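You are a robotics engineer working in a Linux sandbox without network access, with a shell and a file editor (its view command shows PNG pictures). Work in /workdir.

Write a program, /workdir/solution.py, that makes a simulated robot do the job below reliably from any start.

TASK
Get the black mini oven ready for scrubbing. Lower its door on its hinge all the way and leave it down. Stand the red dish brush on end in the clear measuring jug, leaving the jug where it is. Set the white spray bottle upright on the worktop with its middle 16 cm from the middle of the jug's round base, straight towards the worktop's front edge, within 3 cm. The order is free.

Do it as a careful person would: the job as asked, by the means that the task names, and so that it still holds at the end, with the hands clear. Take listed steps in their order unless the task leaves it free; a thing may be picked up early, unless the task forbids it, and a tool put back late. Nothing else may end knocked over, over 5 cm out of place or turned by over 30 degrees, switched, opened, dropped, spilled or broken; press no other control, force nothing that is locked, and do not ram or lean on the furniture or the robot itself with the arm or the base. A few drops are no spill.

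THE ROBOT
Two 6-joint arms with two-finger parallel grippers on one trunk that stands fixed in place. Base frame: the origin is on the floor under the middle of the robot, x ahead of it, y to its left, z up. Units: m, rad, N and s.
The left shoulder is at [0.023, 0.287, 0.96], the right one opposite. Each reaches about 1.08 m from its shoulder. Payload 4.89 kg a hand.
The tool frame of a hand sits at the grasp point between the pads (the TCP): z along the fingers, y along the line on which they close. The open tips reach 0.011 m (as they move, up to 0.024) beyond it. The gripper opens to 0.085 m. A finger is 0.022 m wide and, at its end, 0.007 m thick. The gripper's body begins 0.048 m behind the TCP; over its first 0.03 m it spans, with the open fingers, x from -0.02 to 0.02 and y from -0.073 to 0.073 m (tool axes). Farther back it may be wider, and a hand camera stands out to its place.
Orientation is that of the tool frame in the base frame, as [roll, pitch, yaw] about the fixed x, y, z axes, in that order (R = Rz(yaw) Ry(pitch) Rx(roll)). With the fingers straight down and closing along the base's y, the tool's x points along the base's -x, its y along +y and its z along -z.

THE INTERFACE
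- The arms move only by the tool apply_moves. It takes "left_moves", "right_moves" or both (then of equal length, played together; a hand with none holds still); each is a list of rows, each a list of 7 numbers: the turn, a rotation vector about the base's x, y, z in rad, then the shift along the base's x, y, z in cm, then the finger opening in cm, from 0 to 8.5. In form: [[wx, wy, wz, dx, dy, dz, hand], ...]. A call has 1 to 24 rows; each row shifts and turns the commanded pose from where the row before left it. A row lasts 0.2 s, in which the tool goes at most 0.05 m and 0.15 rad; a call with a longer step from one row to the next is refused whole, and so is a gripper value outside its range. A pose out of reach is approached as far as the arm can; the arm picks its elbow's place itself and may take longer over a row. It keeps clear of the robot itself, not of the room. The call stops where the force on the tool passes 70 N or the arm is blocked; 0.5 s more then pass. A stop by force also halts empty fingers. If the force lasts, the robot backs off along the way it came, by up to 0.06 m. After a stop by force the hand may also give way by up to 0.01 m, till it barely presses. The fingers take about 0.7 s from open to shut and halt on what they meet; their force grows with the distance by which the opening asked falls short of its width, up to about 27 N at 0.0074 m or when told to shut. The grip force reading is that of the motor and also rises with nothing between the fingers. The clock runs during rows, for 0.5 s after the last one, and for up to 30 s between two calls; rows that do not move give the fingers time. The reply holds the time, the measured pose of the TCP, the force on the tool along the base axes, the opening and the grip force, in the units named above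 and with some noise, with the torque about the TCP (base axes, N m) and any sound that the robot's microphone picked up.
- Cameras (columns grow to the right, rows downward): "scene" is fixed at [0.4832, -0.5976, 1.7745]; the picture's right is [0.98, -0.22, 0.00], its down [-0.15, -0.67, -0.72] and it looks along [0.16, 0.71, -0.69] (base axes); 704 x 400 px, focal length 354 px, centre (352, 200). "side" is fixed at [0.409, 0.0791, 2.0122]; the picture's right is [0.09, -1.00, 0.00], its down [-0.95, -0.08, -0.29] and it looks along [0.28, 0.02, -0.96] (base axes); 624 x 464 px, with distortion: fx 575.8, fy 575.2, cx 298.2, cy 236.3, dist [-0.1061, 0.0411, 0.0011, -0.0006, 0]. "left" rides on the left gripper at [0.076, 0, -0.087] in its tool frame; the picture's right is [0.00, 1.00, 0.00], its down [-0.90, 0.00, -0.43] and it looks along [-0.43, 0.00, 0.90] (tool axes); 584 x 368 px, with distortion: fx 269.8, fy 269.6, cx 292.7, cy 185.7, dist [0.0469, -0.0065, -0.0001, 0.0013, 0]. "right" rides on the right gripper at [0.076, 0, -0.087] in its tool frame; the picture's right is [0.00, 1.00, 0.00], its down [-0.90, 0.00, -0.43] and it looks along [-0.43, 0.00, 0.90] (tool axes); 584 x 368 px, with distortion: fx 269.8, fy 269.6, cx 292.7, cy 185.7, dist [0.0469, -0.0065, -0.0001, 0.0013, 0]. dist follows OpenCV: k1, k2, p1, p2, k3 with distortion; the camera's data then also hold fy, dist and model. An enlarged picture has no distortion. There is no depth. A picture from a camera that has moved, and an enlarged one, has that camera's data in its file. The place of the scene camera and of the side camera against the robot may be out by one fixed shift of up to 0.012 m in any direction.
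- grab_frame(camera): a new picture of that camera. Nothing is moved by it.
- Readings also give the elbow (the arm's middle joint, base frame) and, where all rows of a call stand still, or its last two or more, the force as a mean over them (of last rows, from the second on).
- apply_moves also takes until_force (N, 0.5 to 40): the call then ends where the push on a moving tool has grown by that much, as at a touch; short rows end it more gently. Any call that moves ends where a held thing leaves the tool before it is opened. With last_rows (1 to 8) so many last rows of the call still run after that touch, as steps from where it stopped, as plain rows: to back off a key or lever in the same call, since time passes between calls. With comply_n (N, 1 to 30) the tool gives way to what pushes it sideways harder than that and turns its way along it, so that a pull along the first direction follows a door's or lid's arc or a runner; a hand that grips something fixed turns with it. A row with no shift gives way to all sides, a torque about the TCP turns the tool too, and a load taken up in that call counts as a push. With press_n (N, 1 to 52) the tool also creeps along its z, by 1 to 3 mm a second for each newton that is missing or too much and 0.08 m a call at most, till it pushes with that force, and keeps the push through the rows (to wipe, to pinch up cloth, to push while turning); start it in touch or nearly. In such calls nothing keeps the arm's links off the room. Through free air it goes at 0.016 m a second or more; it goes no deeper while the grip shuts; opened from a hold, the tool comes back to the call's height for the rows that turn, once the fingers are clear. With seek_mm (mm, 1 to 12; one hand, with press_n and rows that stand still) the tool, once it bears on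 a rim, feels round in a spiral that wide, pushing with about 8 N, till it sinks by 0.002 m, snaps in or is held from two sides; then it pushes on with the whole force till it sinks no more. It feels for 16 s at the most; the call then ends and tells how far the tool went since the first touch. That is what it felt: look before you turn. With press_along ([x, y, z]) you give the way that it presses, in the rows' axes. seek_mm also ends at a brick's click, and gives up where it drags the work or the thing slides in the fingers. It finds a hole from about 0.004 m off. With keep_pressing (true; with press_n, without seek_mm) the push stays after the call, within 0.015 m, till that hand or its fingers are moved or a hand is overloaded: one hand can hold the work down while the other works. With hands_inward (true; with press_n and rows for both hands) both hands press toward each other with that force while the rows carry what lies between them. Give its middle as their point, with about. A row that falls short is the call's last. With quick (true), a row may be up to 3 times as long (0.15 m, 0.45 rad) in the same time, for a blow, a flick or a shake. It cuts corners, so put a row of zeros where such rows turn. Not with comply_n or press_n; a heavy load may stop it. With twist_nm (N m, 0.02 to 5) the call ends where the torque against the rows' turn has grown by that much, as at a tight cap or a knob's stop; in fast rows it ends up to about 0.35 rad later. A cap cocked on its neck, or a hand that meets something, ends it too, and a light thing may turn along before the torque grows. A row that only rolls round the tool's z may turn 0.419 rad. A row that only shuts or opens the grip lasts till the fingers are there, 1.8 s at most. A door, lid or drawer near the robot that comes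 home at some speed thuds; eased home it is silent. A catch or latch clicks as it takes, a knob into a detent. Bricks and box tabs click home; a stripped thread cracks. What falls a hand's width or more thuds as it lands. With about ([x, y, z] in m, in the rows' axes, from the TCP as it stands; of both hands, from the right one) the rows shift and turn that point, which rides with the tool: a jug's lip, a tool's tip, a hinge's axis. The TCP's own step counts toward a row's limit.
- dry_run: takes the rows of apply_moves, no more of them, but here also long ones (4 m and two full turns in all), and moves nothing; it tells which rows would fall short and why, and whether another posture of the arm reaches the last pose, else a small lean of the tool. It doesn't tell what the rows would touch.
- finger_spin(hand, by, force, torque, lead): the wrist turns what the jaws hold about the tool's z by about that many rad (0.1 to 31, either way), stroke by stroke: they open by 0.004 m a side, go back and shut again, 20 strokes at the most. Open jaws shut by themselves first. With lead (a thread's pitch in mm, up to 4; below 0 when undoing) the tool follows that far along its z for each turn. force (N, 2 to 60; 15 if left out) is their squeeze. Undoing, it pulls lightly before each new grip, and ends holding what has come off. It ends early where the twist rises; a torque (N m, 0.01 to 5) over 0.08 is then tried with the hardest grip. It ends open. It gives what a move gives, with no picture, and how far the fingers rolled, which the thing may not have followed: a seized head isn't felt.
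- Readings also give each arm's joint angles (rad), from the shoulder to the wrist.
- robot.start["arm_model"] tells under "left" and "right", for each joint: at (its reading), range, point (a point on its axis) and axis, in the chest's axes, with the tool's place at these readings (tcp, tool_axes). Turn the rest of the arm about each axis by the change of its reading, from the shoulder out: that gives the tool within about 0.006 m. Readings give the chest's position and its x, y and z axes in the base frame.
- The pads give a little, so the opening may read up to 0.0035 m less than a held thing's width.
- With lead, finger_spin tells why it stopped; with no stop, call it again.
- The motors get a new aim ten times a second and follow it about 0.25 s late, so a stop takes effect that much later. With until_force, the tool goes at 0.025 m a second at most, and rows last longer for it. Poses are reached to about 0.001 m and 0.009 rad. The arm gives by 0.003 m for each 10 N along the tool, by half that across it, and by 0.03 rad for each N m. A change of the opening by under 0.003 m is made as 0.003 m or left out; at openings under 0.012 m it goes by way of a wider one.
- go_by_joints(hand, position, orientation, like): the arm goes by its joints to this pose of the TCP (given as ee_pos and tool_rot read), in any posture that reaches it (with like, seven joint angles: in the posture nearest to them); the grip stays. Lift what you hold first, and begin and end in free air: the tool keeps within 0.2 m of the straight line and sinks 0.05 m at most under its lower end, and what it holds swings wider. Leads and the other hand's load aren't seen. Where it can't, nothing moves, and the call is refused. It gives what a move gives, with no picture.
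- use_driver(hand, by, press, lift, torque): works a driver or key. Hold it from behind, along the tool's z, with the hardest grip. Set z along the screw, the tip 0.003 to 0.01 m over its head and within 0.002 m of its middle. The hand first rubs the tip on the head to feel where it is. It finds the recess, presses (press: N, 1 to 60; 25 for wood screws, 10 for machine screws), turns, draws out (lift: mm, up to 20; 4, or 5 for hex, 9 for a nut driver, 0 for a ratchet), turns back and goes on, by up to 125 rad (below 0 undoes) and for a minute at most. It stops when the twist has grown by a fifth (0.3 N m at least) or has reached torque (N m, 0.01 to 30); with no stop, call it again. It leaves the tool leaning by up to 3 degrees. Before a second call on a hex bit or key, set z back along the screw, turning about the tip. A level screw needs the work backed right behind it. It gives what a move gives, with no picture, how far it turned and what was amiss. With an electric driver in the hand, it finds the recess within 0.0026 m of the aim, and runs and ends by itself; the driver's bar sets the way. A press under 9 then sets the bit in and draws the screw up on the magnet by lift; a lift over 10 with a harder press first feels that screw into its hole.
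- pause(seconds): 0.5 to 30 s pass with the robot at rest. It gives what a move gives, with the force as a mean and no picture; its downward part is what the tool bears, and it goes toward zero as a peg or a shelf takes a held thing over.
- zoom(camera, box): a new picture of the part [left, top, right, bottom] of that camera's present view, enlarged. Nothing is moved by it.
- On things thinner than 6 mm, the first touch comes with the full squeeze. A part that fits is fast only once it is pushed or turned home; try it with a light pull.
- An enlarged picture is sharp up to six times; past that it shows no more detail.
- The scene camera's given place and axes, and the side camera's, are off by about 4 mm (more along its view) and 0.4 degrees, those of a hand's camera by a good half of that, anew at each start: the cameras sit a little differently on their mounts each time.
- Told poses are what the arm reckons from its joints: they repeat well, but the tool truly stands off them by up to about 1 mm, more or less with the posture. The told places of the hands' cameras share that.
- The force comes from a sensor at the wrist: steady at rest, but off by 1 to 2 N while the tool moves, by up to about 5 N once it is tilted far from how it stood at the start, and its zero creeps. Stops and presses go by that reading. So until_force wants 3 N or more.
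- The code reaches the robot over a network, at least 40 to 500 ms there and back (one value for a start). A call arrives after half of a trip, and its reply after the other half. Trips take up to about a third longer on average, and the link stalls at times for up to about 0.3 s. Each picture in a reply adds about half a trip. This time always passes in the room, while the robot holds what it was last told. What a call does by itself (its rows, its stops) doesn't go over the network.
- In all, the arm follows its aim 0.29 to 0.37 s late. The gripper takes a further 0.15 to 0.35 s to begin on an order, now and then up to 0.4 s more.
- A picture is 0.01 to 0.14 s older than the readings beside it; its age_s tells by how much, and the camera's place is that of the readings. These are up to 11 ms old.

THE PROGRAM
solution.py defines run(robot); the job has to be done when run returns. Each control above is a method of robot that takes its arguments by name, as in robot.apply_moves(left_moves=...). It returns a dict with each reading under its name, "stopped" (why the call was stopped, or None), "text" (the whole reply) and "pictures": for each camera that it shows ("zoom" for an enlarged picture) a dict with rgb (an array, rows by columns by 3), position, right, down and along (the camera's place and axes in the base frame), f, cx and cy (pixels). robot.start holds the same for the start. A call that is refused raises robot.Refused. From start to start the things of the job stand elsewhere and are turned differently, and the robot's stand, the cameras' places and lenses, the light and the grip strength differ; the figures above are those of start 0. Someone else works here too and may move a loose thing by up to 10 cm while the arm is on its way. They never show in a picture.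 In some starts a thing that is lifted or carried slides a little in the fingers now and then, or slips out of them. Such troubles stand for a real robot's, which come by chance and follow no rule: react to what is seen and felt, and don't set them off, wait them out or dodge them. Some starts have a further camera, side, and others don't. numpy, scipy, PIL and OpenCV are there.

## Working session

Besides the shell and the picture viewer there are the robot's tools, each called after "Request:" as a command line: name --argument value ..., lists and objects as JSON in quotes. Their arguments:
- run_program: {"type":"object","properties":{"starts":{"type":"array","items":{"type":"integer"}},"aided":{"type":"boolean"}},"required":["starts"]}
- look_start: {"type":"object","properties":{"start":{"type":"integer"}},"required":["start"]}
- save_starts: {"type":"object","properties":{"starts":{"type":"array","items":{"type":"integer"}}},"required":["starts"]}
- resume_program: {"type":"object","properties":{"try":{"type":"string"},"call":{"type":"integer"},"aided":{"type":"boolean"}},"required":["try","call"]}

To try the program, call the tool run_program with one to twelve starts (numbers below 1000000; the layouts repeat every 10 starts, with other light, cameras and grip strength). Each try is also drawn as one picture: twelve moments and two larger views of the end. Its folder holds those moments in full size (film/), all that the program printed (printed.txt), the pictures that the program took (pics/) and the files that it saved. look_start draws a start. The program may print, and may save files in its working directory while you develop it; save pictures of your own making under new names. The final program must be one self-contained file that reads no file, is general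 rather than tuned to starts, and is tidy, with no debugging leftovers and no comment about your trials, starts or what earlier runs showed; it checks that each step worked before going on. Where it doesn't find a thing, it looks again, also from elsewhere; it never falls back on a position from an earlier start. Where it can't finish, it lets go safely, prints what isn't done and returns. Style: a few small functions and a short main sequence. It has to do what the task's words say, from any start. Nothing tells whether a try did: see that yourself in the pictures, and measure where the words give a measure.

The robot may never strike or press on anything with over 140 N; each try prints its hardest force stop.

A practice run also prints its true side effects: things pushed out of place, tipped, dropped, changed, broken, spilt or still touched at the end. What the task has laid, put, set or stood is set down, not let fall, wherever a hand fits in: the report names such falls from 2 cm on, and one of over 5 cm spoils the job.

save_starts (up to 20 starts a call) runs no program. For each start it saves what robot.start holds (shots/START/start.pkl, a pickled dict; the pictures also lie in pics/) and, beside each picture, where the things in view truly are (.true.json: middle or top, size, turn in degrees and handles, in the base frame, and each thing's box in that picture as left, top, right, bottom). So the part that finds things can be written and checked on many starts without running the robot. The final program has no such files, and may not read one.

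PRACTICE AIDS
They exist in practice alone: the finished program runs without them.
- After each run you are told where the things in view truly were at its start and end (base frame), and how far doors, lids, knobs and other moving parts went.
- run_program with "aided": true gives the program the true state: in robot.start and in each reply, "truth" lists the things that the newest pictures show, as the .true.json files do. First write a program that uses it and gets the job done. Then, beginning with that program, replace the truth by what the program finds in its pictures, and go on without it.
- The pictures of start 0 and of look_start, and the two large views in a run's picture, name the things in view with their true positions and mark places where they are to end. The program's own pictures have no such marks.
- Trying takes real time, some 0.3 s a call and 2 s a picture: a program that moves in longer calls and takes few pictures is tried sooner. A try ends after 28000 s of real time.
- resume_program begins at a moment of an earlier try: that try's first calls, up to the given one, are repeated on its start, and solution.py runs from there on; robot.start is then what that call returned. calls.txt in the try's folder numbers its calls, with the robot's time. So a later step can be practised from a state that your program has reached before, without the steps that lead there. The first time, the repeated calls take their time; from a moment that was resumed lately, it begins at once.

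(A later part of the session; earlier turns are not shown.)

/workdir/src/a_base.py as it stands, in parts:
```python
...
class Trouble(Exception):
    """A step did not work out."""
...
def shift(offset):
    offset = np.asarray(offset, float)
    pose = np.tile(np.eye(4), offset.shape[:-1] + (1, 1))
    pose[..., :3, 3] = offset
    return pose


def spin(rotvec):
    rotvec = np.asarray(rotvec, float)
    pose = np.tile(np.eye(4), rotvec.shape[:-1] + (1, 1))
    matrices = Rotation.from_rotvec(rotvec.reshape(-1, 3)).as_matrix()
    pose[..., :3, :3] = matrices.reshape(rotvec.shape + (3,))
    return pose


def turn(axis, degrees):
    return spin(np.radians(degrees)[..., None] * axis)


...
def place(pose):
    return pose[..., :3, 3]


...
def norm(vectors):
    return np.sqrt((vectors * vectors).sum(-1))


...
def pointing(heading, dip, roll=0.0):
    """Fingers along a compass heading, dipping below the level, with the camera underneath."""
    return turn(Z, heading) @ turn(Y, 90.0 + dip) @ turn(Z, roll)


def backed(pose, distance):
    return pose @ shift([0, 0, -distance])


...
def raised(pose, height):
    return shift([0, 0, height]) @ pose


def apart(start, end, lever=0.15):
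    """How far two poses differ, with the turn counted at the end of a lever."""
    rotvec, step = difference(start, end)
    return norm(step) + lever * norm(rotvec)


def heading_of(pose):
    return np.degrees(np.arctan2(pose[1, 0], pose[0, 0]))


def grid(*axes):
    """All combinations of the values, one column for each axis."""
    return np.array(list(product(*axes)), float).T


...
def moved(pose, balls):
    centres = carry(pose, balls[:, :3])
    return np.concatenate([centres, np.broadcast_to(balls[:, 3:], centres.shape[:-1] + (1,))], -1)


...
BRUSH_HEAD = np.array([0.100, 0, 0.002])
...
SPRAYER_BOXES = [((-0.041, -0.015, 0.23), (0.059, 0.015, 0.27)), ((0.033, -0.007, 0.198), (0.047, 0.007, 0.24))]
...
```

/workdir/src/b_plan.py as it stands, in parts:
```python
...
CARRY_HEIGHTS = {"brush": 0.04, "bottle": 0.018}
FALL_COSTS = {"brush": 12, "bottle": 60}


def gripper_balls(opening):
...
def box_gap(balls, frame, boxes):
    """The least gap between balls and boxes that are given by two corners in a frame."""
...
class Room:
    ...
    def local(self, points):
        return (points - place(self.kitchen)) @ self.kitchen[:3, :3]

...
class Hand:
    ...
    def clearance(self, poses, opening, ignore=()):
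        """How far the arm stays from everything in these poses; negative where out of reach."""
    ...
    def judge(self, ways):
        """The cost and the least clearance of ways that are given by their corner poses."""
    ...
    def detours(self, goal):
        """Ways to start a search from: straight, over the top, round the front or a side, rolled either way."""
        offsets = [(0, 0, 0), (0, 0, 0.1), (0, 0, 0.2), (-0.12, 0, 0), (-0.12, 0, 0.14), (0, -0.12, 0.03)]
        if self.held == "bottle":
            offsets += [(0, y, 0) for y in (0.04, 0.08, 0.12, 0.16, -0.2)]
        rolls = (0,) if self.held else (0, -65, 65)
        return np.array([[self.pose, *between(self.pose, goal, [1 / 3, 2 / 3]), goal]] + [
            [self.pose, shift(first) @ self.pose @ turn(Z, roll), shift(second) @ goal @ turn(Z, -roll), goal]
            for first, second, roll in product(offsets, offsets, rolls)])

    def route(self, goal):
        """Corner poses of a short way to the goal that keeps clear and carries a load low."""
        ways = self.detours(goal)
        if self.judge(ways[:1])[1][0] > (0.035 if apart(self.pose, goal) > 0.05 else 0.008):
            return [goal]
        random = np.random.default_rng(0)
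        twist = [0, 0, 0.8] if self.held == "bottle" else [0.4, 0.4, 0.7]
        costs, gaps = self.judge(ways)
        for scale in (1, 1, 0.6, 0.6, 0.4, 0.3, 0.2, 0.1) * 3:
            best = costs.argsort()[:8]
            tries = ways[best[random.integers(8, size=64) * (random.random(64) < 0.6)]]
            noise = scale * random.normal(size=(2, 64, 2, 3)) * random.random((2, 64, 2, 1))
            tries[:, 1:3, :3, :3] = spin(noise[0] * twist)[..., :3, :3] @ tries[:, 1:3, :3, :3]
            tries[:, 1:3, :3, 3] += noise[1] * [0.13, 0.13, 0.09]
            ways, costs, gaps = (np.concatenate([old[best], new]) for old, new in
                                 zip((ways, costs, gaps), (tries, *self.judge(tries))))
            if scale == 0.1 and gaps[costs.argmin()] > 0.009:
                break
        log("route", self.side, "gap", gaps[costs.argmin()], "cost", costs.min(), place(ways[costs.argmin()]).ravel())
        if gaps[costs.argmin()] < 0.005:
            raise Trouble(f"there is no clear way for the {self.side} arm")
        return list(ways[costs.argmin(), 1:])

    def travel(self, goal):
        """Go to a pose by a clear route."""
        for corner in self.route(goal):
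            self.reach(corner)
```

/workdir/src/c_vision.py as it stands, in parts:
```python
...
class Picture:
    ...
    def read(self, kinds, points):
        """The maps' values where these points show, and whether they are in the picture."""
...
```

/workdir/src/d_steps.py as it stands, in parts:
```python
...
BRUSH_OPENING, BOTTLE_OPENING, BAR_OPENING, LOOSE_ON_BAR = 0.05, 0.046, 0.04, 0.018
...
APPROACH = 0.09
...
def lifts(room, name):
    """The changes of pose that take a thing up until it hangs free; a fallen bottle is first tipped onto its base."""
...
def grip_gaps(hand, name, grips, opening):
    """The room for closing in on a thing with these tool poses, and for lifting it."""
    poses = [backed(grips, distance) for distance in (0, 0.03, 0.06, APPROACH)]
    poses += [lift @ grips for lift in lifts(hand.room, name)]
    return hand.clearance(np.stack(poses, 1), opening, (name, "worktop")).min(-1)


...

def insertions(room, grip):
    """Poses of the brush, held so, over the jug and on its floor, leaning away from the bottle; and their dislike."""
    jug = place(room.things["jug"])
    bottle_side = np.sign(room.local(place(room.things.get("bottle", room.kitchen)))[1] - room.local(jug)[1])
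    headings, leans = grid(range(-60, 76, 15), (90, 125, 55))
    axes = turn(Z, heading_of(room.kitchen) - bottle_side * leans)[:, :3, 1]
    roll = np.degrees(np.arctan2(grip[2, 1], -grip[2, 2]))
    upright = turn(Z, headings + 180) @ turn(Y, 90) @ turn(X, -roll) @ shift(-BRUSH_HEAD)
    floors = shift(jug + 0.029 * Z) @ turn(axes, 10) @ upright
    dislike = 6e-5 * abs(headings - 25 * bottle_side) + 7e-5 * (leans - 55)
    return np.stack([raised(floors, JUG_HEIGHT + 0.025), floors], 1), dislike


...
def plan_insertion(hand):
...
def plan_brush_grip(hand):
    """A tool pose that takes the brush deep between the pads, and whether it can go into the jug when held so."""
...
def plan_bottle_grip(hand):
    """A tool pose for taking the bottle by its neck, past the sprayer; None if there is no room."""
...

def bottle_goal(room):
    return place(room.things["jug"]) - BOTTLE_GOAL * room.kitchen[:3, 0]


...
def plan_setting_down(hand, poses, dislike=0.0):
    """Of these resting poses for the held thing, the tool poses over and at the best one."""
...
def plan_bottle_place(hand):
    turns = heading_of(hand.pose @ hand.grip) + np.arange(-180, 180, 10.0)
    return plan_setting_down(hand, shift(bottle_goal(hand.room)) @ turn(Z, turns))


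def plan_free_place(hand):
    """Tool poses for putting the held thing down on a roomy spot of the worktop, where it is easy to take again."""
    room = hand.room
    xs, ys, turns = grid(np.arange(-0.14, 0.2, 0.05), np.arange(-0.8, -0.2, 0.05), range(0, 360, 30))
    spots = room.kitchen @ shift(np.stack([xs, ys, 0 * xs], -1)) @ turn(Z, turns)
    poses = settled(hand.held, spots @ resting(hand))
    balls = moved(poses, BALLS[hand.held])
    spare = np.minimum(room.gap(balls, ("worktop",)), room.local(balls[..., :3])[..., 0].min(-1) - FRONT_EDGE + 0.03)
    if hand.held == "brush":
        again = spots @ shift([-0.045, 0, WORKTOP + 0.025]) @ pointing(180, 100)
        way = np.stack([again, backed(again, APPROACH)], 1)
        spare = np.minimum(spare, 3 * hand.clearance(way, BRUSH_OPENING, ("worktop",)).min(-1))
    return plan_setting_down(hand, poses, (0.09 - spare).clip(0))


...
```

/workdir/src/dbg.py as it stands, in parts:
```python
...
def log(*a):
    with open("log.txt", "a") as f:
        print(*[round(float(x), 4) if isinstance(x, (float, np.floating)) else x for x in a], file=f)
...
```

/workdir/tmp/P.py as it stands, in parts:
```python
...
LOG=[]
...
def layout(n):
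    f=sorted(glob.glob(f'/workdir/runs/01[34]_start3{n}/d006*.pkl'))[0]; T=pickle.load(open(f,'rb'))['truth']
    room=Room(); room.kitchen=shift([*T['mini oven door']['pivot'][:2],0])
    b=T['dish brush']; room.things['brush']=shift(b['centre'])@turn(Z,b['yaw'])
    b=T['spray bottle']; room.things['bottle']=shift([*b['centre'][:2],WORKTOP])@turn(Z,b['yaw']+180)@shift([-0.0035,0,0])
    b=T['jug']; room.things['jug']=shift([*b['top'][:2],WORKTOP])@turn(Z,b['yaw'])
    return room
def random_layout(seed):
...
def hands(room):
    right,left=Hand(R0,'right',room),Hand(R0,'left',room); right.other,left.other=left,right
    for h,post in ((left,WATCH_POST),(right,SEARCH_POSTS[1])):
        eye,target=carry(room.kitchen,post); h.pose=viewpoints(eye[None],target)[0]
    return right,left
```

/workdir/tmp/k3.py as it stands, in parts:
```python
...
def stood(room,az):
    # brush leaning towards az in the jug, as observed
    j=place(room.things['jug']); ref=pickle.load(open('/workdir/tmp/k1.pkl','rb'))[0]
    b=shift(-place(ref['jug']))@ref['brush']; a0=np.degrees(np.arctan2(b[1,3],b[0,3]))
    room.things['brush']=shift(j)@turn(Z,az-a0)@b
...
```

```bash
cd /workdir && python3 - <<'E'
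def sub(f,a,b):
    s=open(f).read()
    assert s.count(a)==1,(f,a,s.count(a))
    open(f,'w').write(s.replace(a,b))
sub('src/b_plan.py','''            offsets += [(0, y, 0) for y in (0.04, 0.08, 0.12, 0.16, -0.2)]
''','''            offsets += [(0, y, 0) for y in (0.04, 0.08, 0.12, 0.16, -0.2, -0.28)] + [(0.06, -0.26, 0), (0.08, 0, 0)]
''')
d='src/d_steps.py'
sub(d,'''def insertions(room, grip):
    """Poses of the brush, held so, over the jug and on its floor, leaning away from the bottle; and their dislike."""
    jug = place(room.things["jug"])
    bottle_side = np.sign(room.local(place(room.things.get("bottle", room.kitchen)))[1] - room.local(jug)[1])
    headings, leans = grid(range(-60, 76, 15), (90, 125, 55))
    axes = turn(Z, heading_of(room.kitchen) - bottle_side * leans)[:, :3, 1]
''','''def bottle_side(room):
    """1 where the bottle stands to the left of the jug, -1 where it stands to the right."""
    return np.sign((place(room.things.get("bottle", room.kitchen)) - place(room.things["jug"])) @ room.kitchen[:3, 1])


def insertions(room, grip):
    """Poses of the brush, held so, over the jug and on its floor, leaning away from the bottle; and their dislike."""
    jug = place(room.things["jug"])
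    headings, leans = grid(range(-60, 76, 15), (90, 125, 55))
    axes = turn(Z, heading_of(room.kitchen) - bottle_side(room) * leans)[:, :3, 1]
''')
sub(d,'abs(headings - 25 * bottle_side)','abs(headings - 25 * bottle_side(room))')
sub(d,'''def bottle_goal(room):
''','''def would_hem_in(hand):
    """Whether the bottle can be taken now, but perhaps not once the brush leans in the jug."""
    room, lying, grips = hand.room, hand.room.things["brush"], []
    floor = shift(place(room.things["jug"]) + 0.03 * Z)
    for lean in (100, 125, 150):
        room.things["brush"] = floor @ turn(Z, 180 - bottle_side(room) * lean) @ turn(Y, 67) @ shift(-BRUSH_HEAD)
        grips.append(plan_bottle_grip(hand))
    room.things["brush"] = lying
    return any(grip is None for grip in grips) and plan_bottle_grip(hand) is not None


def bottle_goal(room):
''')
E
cat > tmp/k6.py <<'E'
exec(open('/workdir/tmp/k3.py').read().split("if __name__")[0])
def grab(right,name,tool):
    right.held=name; right.grip=np.linalg.inv(tool)@right.room.things[name]; right.pose=lifts(right.room,name)[-1]@tool; right.room.things.pop(name); right.opening=0; right.gap=0.03 if name=='bottle' else 0.02
def rt(right,goal):
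    LOG.clear(); right.route(goal); return LOG[-1].split()[3] if LOG else '-'
def whole(room,rng):
    out=[]
    try:
        right,left=hands(room)
        if plan_bottle_grip(right) is None: out.append('NOGRIP0')
        if would_hem_in(right):
            tool=plan_bottle_grip(right); right.opening=BOTTLE_OPENING; out.append('HEM '+rt(right,backed(tool,APPROACH))); grab(right,'bottle',tool)
            way=plan_free_place(right); out.append(rt(right,way[0])); room.things['bottle']=way[1]@right.grip
            out.append(str(np.round(room.local(place(room.things['bottle']))[:2],2))+str(round(heading_of(room.things['bottle']))))
            right,left=hands(room)
            if would_hem_in(right): out.append('HEM AGAIN')
        elif ONLY: return None
        tool,fit=plan_brush_grip(right); right.opening=BRUSH_OPENING; out.append(f'B fit={fit} '+rt(right,backed(tool,APPROACH))); grab(right,'brush',tool)
        if not fit:
            way=plan_free_place(right); out.append(rt(right,way[0])); room.things['brush']=way[1]@right.grip; right,left=hands(room)
            tool,fit=plan_brush_grip(right); right.opening=BRUSH_OPENING; out.append(f'B2 fit={fit} '+rt(right,backed(tool,APPROACH))); grab(right,'brush',tool)
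        way=plan_insertion(right); out.append(rt(right,way[0]))
        stood(room,-bottle_side(room)*rng.uniform(98,150)); right,left=hands(room)
        tool=plan_bottle_grip(right)
        if tool is None: return ' '.join(out)+' NOGRIP'
        right.opening=BOTTLE_OPENING; out.append('S '+rt(right,backed(tool,APPROACH))); grab(right,'bottle',tool)
        way=plan_bottle_place(right); out.append(rt(right,way[0]))
    except Trouble as e: out.append('FAIL '+str(e))
    return ' '.join(out)
mode,a,b=sys.argv[1],int(sys.argv[2]),int(sys.argv[3]); ONLY=mode=='hem'
for k in range(a,b):
    rng=np.random.default_rng(k)
    if mode=='real':
        room=layout(k%10); room.kitchen=room.kitchen@shift([*rng.normal(size=2)*0.002,0])@turn(Z,rng.normal()*0.4)
        for n in ('jug','bottle','brush'): room.things[n]=shift([*rng.normal(size=2)*0.002,0])@room.things[n]@turn(Z,rng.normal()*2)
    else: room=random_layout(k)
    head=[np.round(place(room.kitchen)[:2],2)]+[np.round(room.local(place(room.things[n]))[:2],2) for n in ('jug','bottle','brush')]
    t=time.time(); r=whole(room,rng)
    if r: print(k,*head,r,f'{time.time()-t:.0f}s',flush=True)
E
export OMP_NUM_THREADS=1 OPENBLAS_NUM_THREADS=1; (python3 tmp/k6.py real 0 30 > tmp/o1.txt &  python3 tmp/k6.py hem 0 110 > tmp/o2.txt; wait); cut -c1-190 tmp/o1.txt tmp/o2.txt
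```

```text
0 [0.73 0.27] [ 0.03 -0.41] [ 0.13 -0.32] [-0.14 -0.44] B fit=True - 0.028 S - 0.029 5s
1 [0.78 0.27] [ 0.02 -0.47] [ 0.11 -0.32] [-0.17 -0.43] B fit=True 0.021 0.028 S - 0.027 7s
2 [0.78 0.27] [ 0.1  -0.48] [ 0.17 -0.31] [-0.15 -0.28] B fit=True - 0.018 S 0.029 0.027 7s
3 [0.83 0.26] [ 0.1  -0.59] [ 0.19 -0.41] [ 0.03 -0.37] B fit=True - 0.028 S - 0.031 5s
4 [0.73 0.32] [ 0.16 -0.48] [ 0.19 -0.29] [-0.1  -0.17] B fit=False 0.033 0.012 B2 fit=True 0.013 0.021 S - 0.012 12s
5 [0.73 0.32] [ 0.08 -0.5 ] [ 0.2  -0.48] [-0.04 -0.36] B fit=True 0.024 0.028 S 0.037 0.015 8s
6 [0.78 0.37] [ 0.16 -0.5 ] [ 0.2  -0.29] [-0.01 -0.49] B fit=True - 0.03 S - 0.012 5s
7 [0.78 0.32] [ 0.16 -0.5 ] [ 0.19 -0.3 ] [-0.06 -0.5 ] B fit=True - 0.028 S - 0.022 6s
8 [0.62 0.32] [ 0.09 -0.51] [ 0.19 -0.28] [-0.09 -0.42] B fit=True - 0.028 S 0.032 0.012 8s
9 [0.83 0.22] [ 0.15 -0.53] [ 0.21 -0.34] [-0.1  -0.26] B fit=True - 0.012 S 0.05 0.038 7s
10 [0.72 0.27] [ 0.03 -0.4 ] [ 0.14 -0.32] [-0.13 -0.44] B fit=True - 0.028 S 0.042 0.024 7s
11 [0.78 0.27] [ 0.02 -0.47] [ 0.11 -0.32] [-0.17 -0.43] B fit=True 0.028 0.028 S 0.04 0.028 9s
12 [0.78 0.27] [ 0.11 -0.49] [ 0.17 -0.32] [-0.15 -0.28] B fit=True - 0.018 S - 0.036 6s
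13 [0.83 0.26] [ 0.1  -0.59] [ 0.19 -0.41] [ 0.02 -0.37] HEM 0.045 0.021 [-0.14 -0.2 ]90 B fit=True - 0.028 S - - 9s
14 [0.73 0.32] [ 0.16 -0.47] [ 0.19 -0.28] [-0.1  -0.16] B fit=False 0.03 0.012 B2 fit=True 0.013 0.021 S 0.038 0.012 14s
15 [0.72 0.32] [ 0.08 -0.5 ] [ 0.2  -0.48] [-0.04 -0.36] B fit=True 0.025 0.028 S 0.034 0.016 10s
16 [0.78 0.37] [ 0.16 -0.5 ] [ 0.2  -0.29] [-0.02 -0.49] B fit=True - 0.029 S 0.034 0.012 8s
17 [0.78 0.32] [ 0.15 -0.5 ] [ 0.19 -0.31] [-0.06 -0.5 ] B fit=True - 0.028 S 0.032 0.026 8s
18 [0.63 0.32] [ 0.07 -0.5 ] [ 0.19 -0.28] [-0.09 -0.43] B fit=True - 0.028 S 0.04 0.012 8s
19 [0.83 0.22] [ 0.14 -0.53] [ 0.2  -0.35] [-0.1  -0.26] B fit=True - 0.012 S 0.035 0.04 7s
20 [0.73 0.27] [ 0.03 -0.41] [ 0.13 -0.33] [-0.14 -0.44] B fit=True - 0.028 S 0.039 FAIL there is no clear way for the right arm 11s
21 [0.78 0.27] [ 0.03 -0.47] [ 0.11 -0.32] [-0.16 -0.44] B fit=True 0.026 0.028 S 0.036 0.022 10s
22 [0.77 0.27] [ 0.11 -0.48] [ 0.18 -0.3 ] [-0.14 -0.28] B fit=True - 0.017 S 0.039 0.024 8s
23 [0.83 0.27] [ 0.1 -0.6] [ 0.2  -0.41] [ 0.02 -0.37] HEM 0.045 0.027 [-0.14 -0.2 ]90 B fit=True - 0.028 S - - 9s
24 [0.73 0.32] [ 0.16 -0.48] [ 0.19 -0.29] [-0.11 -0.17] B fit=False - 0.012 B2 fit=True - 0.025 S 0.042 0.012 11s
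25 [0.73 0.32] [ 0.08 -0.51] [ 0.2  -0.48] [-0.04 -0.36] B fit=True 0.023 0.028 S 0.037 0.018 10s
26 [0.77 0.36] [ 0.16 -0.49] [ 0.2  -0.28] [-0.02 -0.48] B fit=True - 0.029 S 0.034 0.012 8s
27 [0.78 0.32] [ 0.15 -0.5 ] [ 0.19 -0.31] [-0.06 -0.5 ] B fit=True - 0.028 S 0.037 0.025 8s
28 [0.62 0.32] [ 0.08 -0.5 ] [ 0.19 -0.28] [-0.09 -0.43] B fit=True - 0.028 S 0.042 0.012 8s
29 [0.83 0.22] [ 0.14 -0.53] [ 0.2  -0.35] [-0.1  -0.26] B fit=True - 0.012 S 0.038 0.034 7s
6 [0.73 0.27] [ 0.11 -0.51] [ 0.22 -0.32] [-0.02 -0.39] HEM 0.042 0.03 [-0.14 -0.2 ]90 B fit=True 0.032 0.024 S - - 10s
13 [0.8  0.36] [ 0.05 -0.48] [ 0.22 -0.39] [-0.11 -0.3 ] HEM 0.045 0.033 [ 0.16 -0.35]90 HEM AGAIN B fit=True - 0.028 S 0.043 0.017 13s
16 [0.74 0.28] [ 0.11 -0.52] [ 0.21 -0.36] [-0.04 -0.36] HEM 0.045 0.029 [-0.14 -0.2 ]90 B fit=True 0.021 0.028 S - - 10s
18 [0.7  0.33] [ 0.09 -0.55] [ 0.22 -0.33] [-0.02 -0.29] HEM 0.038 0.026 [-0.04 -0.4 ]90 B fit=True 0.037 0.027 S - - 10s
23 [0.77 0.32] [ 0.07 -0.54] [ 0.18 -0.3 ] [-0.12 -0.43] HEM - 0.018 [-0.14 -0.2 ]60 B fit=True - 0.028 S - - 7s
27 [0.77 0.26] [ 0.07 -0.51] [ 0.21 -0.31] [-0.16 -0.44] HEM - 0.021 [-0.14 -0.2 ]90 B fit=True - 0.029 S - - 6s
37 [0.77 0.32] [ 0.06 -0.52] [ 0.16 -0.32] [-0.08 -0.12] HEM 0.045 - [ 0.16 -0.35]90 HEM AGAIN B fit=False - 0.03 B2 fit=True - 0.028 S 0.015 0.012 14s
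40 [0.77 0.33] [ 0.07 -0.54] [ 0.18 -0.39] [-0.15 -0.39] HEM 0.045 - [ 0.16 -0.4 ]90 B fit=True - 0.028 S - 0.021 10s
41 [0.82 0.34] [ 0.07 -0.44] [ 0.2  -0.36] [-0.05 -0.28] HEM - 0.03 [-0.09 -0.4 ]90 B fit=True 0.034 0.015 S - - 9s
68 [0.72 0.35] [ 0.15 -0.47] [ 0.22 -0.32] [-0.13 -0.31] HEM 0.042 0.029 [ 0.06 -0.35]90 B fit=True - 0.022 S - 0.039 12s
72 [0.8  0.21] [ 0.08 -0.54] [ 0.19 -0.36] [-0.04 -0.5 ] HEM 0.05 0.03 [-0.14 -0.2 ]90 B fit=True - 0.027 S - - 9s
82 [0.83 0.36] [ 0.13 -0.51] [ 0.2  -0.39] [-0.14 -0.32] HEM - 0.026 [ 0.16 -0.35]90 B fit=True - 0.028 S 0.03 0.034 11s
86 [0.75 0.24] [ 0.08 -0.45] [ 0.19 -0.3 ] [-0.1  -0.47] HEM 0.045 0.017 [-0.14 -0.2 ]90 B fit=True 0.012 0.021 S - - 10s
93 [0.83 0.3 ] [ 0.05 -0.5 ] [ 0.18 -0.32] [-0.12 -0.21] HEM - 0.022 [ 0.16 -0.35]30 B fit=True 0.027 0.018 S 0.025 0.02 14s
104 [0.8  0.33] [ 0.08 -0.54] [ 0.15 -0.31] [-0.01 -0.35] HEM - 0.027 [-0.14 -0.2 ]90 B fit=True - 0.029 S - - 7s
106 [0.83 0.22] [ 0.07 -0.5 ] [ 0.22 -0.38] [-0.09 -0.44] HEM 0.045 0.033 [-0.14 -0.2 ]90 B fit=True - 0.028 S - - 9s
108 [0.8  0.32] [ 0.07 -0.46] [ 0.18 -0.33] [-0.09 -0.4 ] HEM 0.043 - [ 0.16 -0.35]90 B fit=True - 0.022 S 0.033 0.02 11s
109 [0.73 0.35] [ 0.09 -0.45] [ 0.2  -0.31] [-0.16 -0.25] HEM 0.043 0.022 [-0.04 -0.35]90 B fit=True 0.016 0.022 S - - 10s
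```

```bash
cd /workdir && cat > tmp/k7.py <<'E'
exec(open('/workdir/tmp/k3.py').read().split("if __name__")[0])
def setup(k,az,n=0):
    rng=np.random.default_rng(k)
    room=layout(n); room.kitchen=room.kitchen@shift([*rng.normal(size=2)*0.002,0])@turn(Z,rng.normal()*0.4)
    for m in ('jug','bottle','brush'): room.things[m]=shift([*rng.normal(size=2)*0.002,0])@room.things[m]@turn(Z,rng.normal()*2)
    stood(room,az); right,left=hands(room); tool=plan_bottle_grip(right)
    right.held='bottle'; right.grip=np.linalg.inv(tool)@room.things.pop('bottle'); right.pose=raised(tool,0.018); right.opening=0; right.gap=0.03
    return right,plan_bottle_place(right)[0]
if __name__=='__main__':
  for k in (20,0,10):
    for az in (-95,-110,-125,-140,-155):
        right,goal=setup(k,az); ways=right.detours(goal); c,g=right.judge(ways); o=c.argsort()[:4]
        print(k,az,round(float(np.degrees(np.arctan2(right.pose[1,2],right.pose[0,2])))),[(np.round(place(ways[i,1]-ways[i,0]),2).tolist(),np.round(place(ways[i,2]-ways[i,3]),2).tolist(),round(float(c[i]),1),round(float(g[i]),3)) for i in o])
        try: right.route(goal)
        except Trouble: print('   FAIL')
        print('    ',LOG[-1])
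E
python3 tmp/k7.py | cut -c1-260
```

```text
20 -95 93 [([0.0, 0.04, 0.0], [0.0, 0.12, 0.0], 4.4, -0.005), ([0.0, -0.2, 0.0], [0.0, -0.2, 0.0], 5.7, -0.011), ([0.0, 0.04, 0.0], [0.0, 0.16, 0.0], 6.2, -0.013), ([0.0, 0.0, 0.0], [0.0, 0.16, 0.0], 6.3, -0.017)]
     route right gap 0.005 cost 3.056 [ 0.858 -0.059  1.125  0.809 -0.009  1.144  0.596 -0.01   1.138  0.598 -0.142  1.125]
20 -110 93 [([0.0, 0.04, 0.0], [0.0, 0.12, 0.0], 4.6, -0.005), ([0.0, -0.2, 0.0], [0.0, -0.2, 0.0], 5.7, -0.011), ([0.0, 0.04, 0.0], [0.0, 0.16, 0.0], 6.2, -0.013), ([0.0, 0.0, 0.0], [0.0, 0.16, 0.0], 6.4, -0.017)]
   FAIL
     route right gap 0.005 cost 3.048 [ 0.858 -0.059  1.125  0.806 -0.008  1.144  0.649 -0.014  1.141  0.598 -0.142  1.125]
20 -125 93 [([0.0, 0.04, 0.0], [0.0, 0.12, 0.0], 5.3, -0.008), ([0.0, -0.2, 0.0], [0.0, -0.2, 0.0], 5.7, -0.011), ([0.0, 0.04, 0.0], [0.0, 0.16, 0.0], 6.6, -0.013), ([0.0, 0.0, 0.0], [0.0, 0.16, 0.0], 6.9, -0.017)]
     route right gap 0.022 cost 1.331 [ 0.858 -0.059  1.125  0.977 -0.264  1.128  0.671 -0.36   1.123  0.597 -0.142  1.125]
20 -140 93 [([0.0, -0.2, 0.0], [0.0, -0.2, 0.0], 5.7, -0.011), ([0.0, 0.04, 0.0], [0.0, 0.12, 0.0], 5.9, -0.01), ([0.0, 0.04, 0.0], [0.0, 0.16, 0.0], 6.6, -0.013), ([0.0, 0.0, 0.0], [0.0, 0.16, 0.0], 7.2, -0.017)]
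     route right gap 0.021 cost 1.193 [ 0.858 -0.059  1.125  0.932 -0.24   1.125  0.682 -0.404  1.122  0.597 -0.142  1.125]
20 -155 93 [([0.0, -0.2, 0.0], [0.0, -0.2, 0.0], 5.7, -0.011), ([0.0, 0.04, 0.0], [0.0, 0.16, 0.0], 6.9, -0.013), ([0.0, 0.04, 0.0], [0.0, 0.12, 0.0], 7.8, -0.02), ([0.0, 0.0, 0.0], [0.0, 0.16, 0.0], 7.8, -0.018)]
     route right gap 0.021 cost 1.194 [ 0.858 -0.059  1.125  0.932 -0.24   1.125  0.682 -0.404  1.122  0.597 -0.142  1.125]
0 -95 94 [([0.0, 0.04, 0.0], [0.0, 0.12, 0.0], 4.3, -0.001), ([0.0, 0.0, 0.0], [0.0, 0.16, 0.0], 5.5, -0.014), ([0.0, -0.2, 0.0], [0.0, -0.2, 0.0], 6.0, -0.015), ([0.0, 0.04, 0.0], [0.0, 0.08, 0.0], 6.9, -0.019)]
   FAIL
     route right gap 0.004 cost 2.968 [ 0.862 -0.055  1.125  0.792 -0.013  1.138  0.675 -0.015  1.146  0.598 -0.143  1.125]
0 -110 94 [([0.0, 0.04, 0.0], [0.0, 0.12, 0.0], 4.4, -0.001), ([0.0, 0.0, 0.0], [0.0, 0.16, 0.0], 5.5, -0.014), ([0.0, -0.2, 0.0], [0.0, -0.2, 0.0], 6.0, -0.015), ([0.0, 0.04, 0.0], [0.0, 0.08, 0.0], 7.2, -0.019)]
   FAIL
     route right gap 0.004 cost 2.909 [ 0.862 -0.055  1.125  0.799 -0.014  1.146  0.617 -0.012  1.131  0.598 -0.143  1.125]
0 -125 94 [([0.0, 0.04, 0.0], [0.0, 0.12, 0.0], 5.4, -0.006), ([0.0, -0.2, 0.0], [0.0, -0.2, 0.0], 6.0, -0.015), ([0.0, 0.0, 0.0], [0.0, 0.16, 0.0], 6.0, -0.014), ([0.0, 0.04, 0.0], [0.0, 0.16, 0.0], 7.7, -0.015)]
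   FAIL
     route right gap 0.005 cost 3.055 [ 0.862 -0.055  1.125  0.796 -0.013  1.157  0.63  -0.012  1.127  0.596 -0.143  1.125]
0 -140 94 [([0.0, -0.2, 0.0], [0.0, -0.2, 0.0], 6.0, -0.015), ([0.0, 0.04, 0.0], [0.0, 0.12, 0.0], 6.2, -0.01), ([0.0, 0.0, 0.0], [0.0, 0.16, 0.0], 6.3, -0.014), ([0.0, 0.04, 0.0], [0.0, 0.16, 0.0], 7.7, -0.015)]
     route right gap 0.029 cost 1.069 [ 0.862 -0.055  1.125  0.972 -0.242  1.125  0.652 -0.386  1.122  0.596 -0.143  1.125]
0 -155 94 [([0.0, -0.2, 0.0], [0.0, -0.2, 0.0], 6.0, -0.015), ([0.0, 0.0, 0.0], [0.0, 0.16, 0.0], 6.8, -0.014), ([0.0, 0.04, 0.0], [0.0, 0.12, 0.0], 7.6, -0.016), ([0.0, 0.04, 0.0], [0.0, 0.16, 0.0], 7.9, -0.015)]
     route right gap 0.026 cost 1.156 [ 0.862 -0.055  1.125  0.953 -0.346  1.126  0.653 -0.332  1.123  0.596 -0.143  1.125]
10 -95 91 [([0.0, -0.28, 0.0], [0.0, -0.2, 0.0], 2.7, 0.014), ([0.0, -0.28, 0.0], [0.0, -0.12, 0.03], 3.9, 0.001), ([0.0, 0.04, 0.0], [0.0, 0.12, 0.0], 4.6, -0.003), ([0.0, 0.0, 0.0], [0.0, 0.16, 0.0], 5.6, -0.013)]
     route right gap 0.027 cost 0.979 [ 0.861 -0.055  1.125  0.944 -0.284  1.126  0.685 -0.361  1.123  0.598 -0.141  1.125]
10 -110 91 [([0.0, -0.28, 0.0], [0.0, -0.2, 0.0], 2.7, 0.014), ([0.0, -0.28, 0.0], [0.0, -0.12, 0.03], 3.9, 0.001), ([0.0, 0.04, 0.0], [0.0, 0.12, 0.0], 4.7, -0.003), ([0.0, 0.0, 0.0], [0.0, 0.16, 0.0], 5.6, -0.013)]
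     route right gap 0.027 cost 0.979 [ 0.861 -0.055  1.125  0.944 -0.284  1.126  0.685 -0.361  1.123  0.598 -0.141  1.125]
10 -125 91 [([0.0, -0.28, 0.0], [0.0, -0.2, 0.0], 2.7, 0.014), ([0.0, -0.28, 0.0], [0.0, -0.12, 0.03], 3.9, 0.001), ([0.0, 0.04, 0.0], [0.0, 0.12, 0.0], 5.5, -0.007), ([0.0, 0.0, 0.0], [0.0, 0.16, 0.0], 5.7, -0.013)]
     route right gap 0.027 cost 1.208 [ 0.861 -0.055  1.125  0.946 -0.294  1.123  0.679 -0.418  1.123  0.598 -0.141  1.125]
10 -140 91 [([0.0, -0.28, 0.0], [0.0, -0.2, 0.0], 2.4, 0.014), ([0.0, -0.28, 0.0], [0.0, -0.12, 0.03], 4.2, 0.0), ([0.0, -0.2, 0.0], [0.0, -0.2, 0.0], 6.1, -0.015), ([0.0, 0.04, 0.0], [0.0, 0.12, 0.0], 6.1, -0.009)]
     route right gap 0.024 cost 1.102 [ 0.861 -0.055  1.125  0.909 -0.287  1.127  0.689 -0.37   1.122  0.597 -0.141  1.125]
10 -155 91 [([0.0, -0.28, 0.0], [0.0, -0.2, 0.0], 2.4, 0.014), ([0.0, -0.28, 0.0], [0.0, -0.12, 0.03], 4.2, 0.0), ([0.0, -0.2, 0.0], [0.0, -0.2, 0.0], 6.1, -0.015), ([0.0, 0.0, 0.0], [0.0, 0.16, 0.0], 6.9, -0.015)]
     route right gap 0.024 cost 1.088 [ 0.861 -0.055  1.125  0.907 -0.312  1.125  0.645 -0.34   1.124  0.597 -0.141  1.125]
```

```bash
cd /workdir && python3 - <<'E'
def sub(f,a,b):
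    s=open(f).read()
    assert s.count(a)==1,(f,a,s.count(a))
    open(f,'w').write(s.replace(a,b))
s=open('src/b_plan.py').read()
a=s.index('    def route(self, goal):'); b=s.index('    def travel(self, goal):')
s=s[:a]+'''    def improve(self, ways):
        """Vary the corners of the best of these ways. Returns the best way, its cost and its clearance."""
        random = np.random.default_rng(0)
        twist = [0, 0, 0.8] if self.held == "bottle" else [0.4, 0.4, 0.7]
        costs, gaps = self.judge(ways)
        for scale in (1, 1, 0.6, 0.6, 0.4, 0.3, 0.2, 0.1) * 2:
            best = costs.argsort()[:8]
            tries = ways[best[random.integers(len(best), size=64) * (random.random(64) < 0.6)]]
            noise = scale * random.normal(size=(2, 64, 2, 3)) * random.random((2, 64, 2, 1))
            tries[:, 1:3, :3, :3] = spin(noise[0] * twist)[..., :3, :3] @ tries[:, 1:3, :3, :3]
            tries[:, 1:3, :3, 3] += noise[1] * [0.13, 0.13, 0.09]
            ways, costs, gaps = (np.concatenate([old[best], new]) for old, new in
                                 zip((ways, costs, gaps), (tries, *self.judge(tries))))
            if scale == 0.1 and gaps[costs.argmin()] > ROOMY:
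                break
        return ways[costs.argmin()], costs.min(), gaps[costs.argmin()]

    def route(self, goal):
        """Corner poses of a short way to the goal that keeps clear and carries a load low."""
        ways, found = self.detours(goal), []
        if self.judge(ways[:1])[1][0] > (0.035 if apart(self.pose, goal) > 0.05 else 0.008):
            return [goal]
        for _ in range(4):
            found.append(self.improve(ways))
            way, _, gap = min(found, key=lambda each: each[1])
            ways = ways[norm(place(ways[:, 1:3] - found[-1][0][1:3]).mean(1)) > 0.12]
            if gap > ROOMY or not len(ways):
                break
        log("route", self.side, "gap", gap, "cost", _, len(found), place(way).ravel())
        if gap < 0.005:
            raise Trouble(f"there is no clear way for the {self.side} arm")
        return list(way[1:])

'''+s[b:]
s=s.replace('''FALL_COSTS = {"brush": 12, "bottle": 60}
''','''FALL_COSTS = {"brush": 12, "bottle": 60}
ROOMY = 0.011
''')
open('src/b_plan.py','w').write(s)
d='src/d_steps.py'
sub(d,'for lean in (100, 125, 150):','for lean in (100, 120, 140):')
sub(d,'''    return plan_setting_down(hand, poses, (0.09 - spare).clip(0))
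''','''    return plan_setting_down(hand, poses, (0.09 - spare).clip(0) + 0.3 * xs.clip(0) * (hand.held == "bottle"))
''')
E
export OMP_NUM_THREADS=1 OPENBLAS_NUM_THREADS=1; (python3 tmp/k7.py | grep 'route\|FAIL' > tmp/o1.txt &  python3 tmp/k6.py hem 0 110 > tmp/o2.txt; wait); cut -c1-190 tmp/o1.txt tmp/o2.txt
```

```text
     route right gap 0.019 cost 1.339 2 [ 0.858 -0.059  1.125  0.915 -0.288  1.126  0.684 -0.385  1.129  0.598 -0.142  1.125]
     route right gap 0.019 cost 1.339 2 [ 0.858 -0.059  1.125  0.915 -0.288  1.126  0.684 -0.385  1.129  0.598 -0.142  1.125]
     route right gap 0.022 cost 1.331 1 [ 0.858 -0.059  1.125  0.977 -0.264  1.128  0.671 -0.36   1.123  0.597 -0.142  1.125]
     route right gap 0.021 cost 1.193 1 [ 0.858 -0.059  1.125  0.932 -0.24   1.125  0.682 -0.404  1.122  0.597 -0.142  1.125]
     route right gap 0.021 cost 1.194 1 [ 0.858 -0.059  1.125  0.932 -0.24   1.125  0.682 -0.404  1.122  0.597 -0.142  1.125]
     route right gap 0.024 cost 1.121 2 [ 0.862 -0.055  1.125  0.917 -0.302  1.126  0.685 -0.387  1.124  0.598 -0.143  1.125]
     route right gap 0.024 cost 1.121 2 [ 0.862 -0.055  1.125  0.917 -0.302  1.126  0.685 -0.387  1.124  0.598 -0.143  1.125]
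     route right gap 0.029 cost 1.063 2 [ 0.862 -0.055  1.125  0.972 -0.252  1.124  0.667 -0.369  1.126  0.596 -0.143  1.125]
     route right gap 0.029 cost 1.069 1 [ 0.862 -0.055  1.125  0.972 -0.242  1.125  0.652 -0.386  1.122  0.596 -0.143  1.125]
     route right gap 0.026 cost 1.156 1 [ 0.862 -0.055  1.125  0.953 -0.346  1.126  0.653 -0.332  1.123  0.596 -0.143  1.125]
     route right gap 0.027 cost 0.979 1 [ 0.861 -0.055  1.125  0.944 -0.284  1.126  0.685 -0.361  1.123  0.598 -0.141  1.125]
     route right gap 0.027 cost 0.979 1 [ 0.861 -0.055  1.125  0.944 -0.284  1.126  0.685 -0.361  1.123  0.598 -0.141  1.125]
     route right gap 0.027 cost 1.208 1 [ 0.861 -0.055  1.125  0.946 -0.294  1.123  0.679 -0.418  1.123  0.598 -0.141  1.125]
     route right gap 0.024 cost 1.102 1 [ 0.861 -0.055  1.125  0.909 -0.287  1.127  0.689 -0.37   1.122  0.597 -0.141  1.125]
     route right gap 0.024 cost 1.088 1 [ 0.861 -0.055  1.125  0.907 -0.312  1.125  0.645 -0.34   1.124  0.597 -0.141  1.125]
6 [0.73 0.27] [ 0.11 -0.51] [ 0.22 -0.32] [-0.02 -0.39] HEM 0.042 0.03 [-0.14 -0.2 ]90 B fit=True 0.032 0.024 S - - 11s
13 [0.8  0.36] [ 0.05 -0.48] [ 0.22 -0.39] [-0.11 -0.3 ] HEM 0.045 0.025 [-0.04 -0.35]90 B fit=True 0.034 0.02 S - 0.041 13s
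16 [0.74 0.28] [ 0.11 -0.52] [ 0.21 -0.36] [-0.04 -0.36] HEM 0.045 0.029 [-0.14 -0.2 ]90 B fit=True 0.021 0.028 S - - 11s
18 [0.7  0.33] [ 0.09 -0.55] [ 0.22 -0.33] [-0.02 -0.29] HEM 0.038 0.026 [-0.04 -0.4 ]90 B fit=True 0.037 0.027 S - - 11s
23 [0.77 0.32] [ 0.07 -0.54] [ 0.18 -0.3 ] [-0.12 -0.43] HEM - 0.018 [-0.14 -0.2 ]60 B fit=True - 0.028 S - - 7s
27 [0.77 0.26] [ 0.07 -0.51] [ 0.21 -0.31] [-0.16 -0.44] HEM - 0.021 [-0.14 -0.2 ]90 B fit=True - 0.029 S - - 7s
37 [0.77 0.32] [ 0.06 -0.52] [ 0.16 -0.32] [-0.08 -0.12] HEM 0.045 - [-0.04 -0.35]90 B fit=False - 0.03 B2 fit=True - 0.021 S - - 9s
40 [0.77 0.33] [ 0.07 -0.54] [ 0.18 -0.39] [-0.15 -0.39] HEM 0.045 0.039 [-0.04 -0.4 ]90 B fit=True 0.034 0.024 S - - 11s
41 [0.82 0.34] [ 0.07 -0.44] [ 0.2  -0.36] [-0.05 -0.28] HEM - 0.03 [-0.09 -0.4 ]90 B fit=True 0.034 0.015 S - - 9s
86 [0.75 0.24] [ 0.08 -0.45] [ 0.19 -0.3 ] [-0.1  -0.47] HEM 0.045 0.017 [-0.14 -0.2 ]90 B fit=True 0.012 0.021 S - - 9s
89 [0.74 0.34] [ 0.09 -0.52] [ 0.19 -0.36] [-0.08 -0.37] HEM 0.042 - [ 0.01 -0.35]90 B fit=True 0.038 0.028 S - - 8s
93 [0.83 0.3 ] [ 0.05 -0.5 ] [ 0.18 -0.32] [-0.12 -0.21] HEM - 0.021 [-0.09 -0.4 ]90 B fit=False 0.042 0.02 B2 fit=True - 0.028 S - - 11s
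104 [0.8  0.33] [ 0.08 -0.54] [ 0.15 -0.31] [-0.01 -0.35] HEM - 0.027 [-0.14 -0.2 ]90 B fit=True - 0.029 S - - 7s
106 [0.83 0.22] [ 0.07 -0.5 ] [ 0.22 -0.38] [-0.09 -0.44] HEM 0.045 0.033 [-0.14 -0.2 ]90 B fit=True - 0.028 S - - 9s
108 [0.8  0.32] [ 0.07 -0.46] [ 0.18 -0.33] [-0.09 -0.4 ] HEM 0.043 0.019 [-0.09 -0.25]120 B fit=True 0.031 0.022 S - 0.038 13s
109 [0.73 0.35] [ 0.09 -0.45] [ 0.2  -0.31] [-0.16 -0.25] HEM 0.043 0.022 [-0.04 -0.35]90 B fit=True 0.016 0.022 S - - 11s
```

```bash
cd /workdir && export OMP_NUM_THREADS=1 OPENBLAS_NUM_THREADS=1; (python3 tmp/k6.py rand 200 255 > tmp/o1.txt &  python3 tmp/k6.py rand 255 310 > tmp/o2.txt; wait); cat tmp/o1.txt tmp/o2.txt | wc -l; cat tmp/o1.txt tmp/o2.txt | grep 'FAIL\|NOGRIP\|AGAIN\|B2 fit=False\|0\.00[0-9]' | cut -c1-190; cat tmp/o1.txt tmp/o2.txt | grep -c 'B2';  cat tmp/o1.txt tmp/o2.txt | grep -c 'HEM'
```

```text
110
229 [0.81 0.37] [ 0.06 -0.49] [ 0.2  -0.32] [-0.08 -0.3 ] NOGRIP0 B fit=True - 0.026 NOGRIP 3s
251 [0.74 0.36] [ 0.13 -0.42] [ 0.17 -0.3 ] [ 0.02 -0.51] B fit=True 0.021 0.012 S 0.026 0.005 22s
275 [0.81 0.35] [ 0.05 -0.55] [ 0.21 -0.3 ] [-0.07 -0.41] NOGRIP0 B fit=True - 0.029 NOGRIP 3s
13
6
```

```bash
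cd /workdir && cat > tmp/k8.py <<'E'
exec(open('/workdir/tmp/k3.py').read().split("if __name__")[0])
for k in (229,275,13,23):
  room=random_layout(k); right,left=hands(room); room.things.pop('brush'); bottle=room.things['bottle']
  for hand in (right,left):
    print(k,hand.side)
    if hand is left: right.pose=shift([0.3,-0.6,1.3])@pointing(0,60)
    for dip in (0,10,20,30,40):
        headings=np.arange(0,360,5); res=[]
        for roll in (0,180):
            grips=backed(bottle@shift(0.195*Z)@pointing(headings,dip+0*headings,roll+0*headings),0.007)
            poses=np.stack([backed(grips,d) for d in (0,0.015,0.03,0.06)],1); balls=moved(poses,gripper_balls(BOTTLE_OPENING))
            spr=box_gap(balls,bottle,SPRAYER_BOXES).min(-1); g=grip_gaps(hand,'bottle',grips,BOTTLE_OPENING)
            res+=[(int((h+90+180)%360-180),roll,round(float(s),3),round(float(x),3)) for h,s,x in zip(headings,spr,g) if x>0.003 and s>-0.004]
        print('  ',dip,res[:9])
E
python3 tmp/k8.py | cut -c1-250
```

```text
229 right
   0 []
   10 []
   20 []
   30 []
   40 []
229 left
   0 []
   10 []
   20 []
   30 []
   40 []
275 right
   0 []
   10 []
   20 []
   30 []
   40 []
275 left
   0 []
   10 []
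   20 []
   30 []
   40 []
13 right
   0 []
   10 []
   20 []
   30 [(0, 0, -0.004, 0.018), (5, 0, -0.004, 0.015), (10, 0, -0.002, 0.013), (15, 0, -0.002, 0.011), (20, 0, -0.002, 0.011), (25, 0, -0.001, 0.011), (30, 0, -0.001, 0.012), (35, 0, -0.001, 0.011), (40, 0, 0.001, 0.01)]
   40 []
13 left
   0 []
   10 []
   20 []
   30 []
   40 []
23 right
   0 [(0, 0, -0.004, 0.007), (5, 0, -0.003, 0.012)]
   10 [(0, 0, -0.004, 0.007), (5, 0, -0.003, 0.014), (10, 0, -0.002, 0.004)]
   20 [(0, 0, -0.004, 0.007), (5, 0, -0.003, 0.014), (10, 0, -0.002, 0.021), (15, 0, -0.002, 0.014), (20, 0, -0.002, 0.009), (75, 0, 0.009, 0.005), (80, 0, 0.008, 0.019), (0, 180, -0.004, 0.007), (75, 180, 0.009, 0.005)]
   30 [(0, 0, -0.004, 0.007), (5, 0, -0.004, 0.013), (10, 0, -0.002, 0.02), (15, 0, -0.002, 0.027), (20, 0, -0.002, 0.034), (25, 0, -0.001, 0.04), (30, 0, -0.001, 0.04), (35, 0, -0.001, 0.039), (40, 0, 0.001, 0.039)]
   40 [(0, 0, -0.004, 0.007), (5, 0, -0.004, 0.013), (10, 0, -0.003, 0.019), (15, 0, -0.002, 0.025), (20, 0, -0.001, 0.032), (25, 0, -0.001, 0.038), (30, 0, -0.003, 0.043), (35, 0, -0.003, 0.046), (40, 0, -0.003, 0.047)]
23 left
   0 []
   10 []
   20 []
   30 []
   40 []
```

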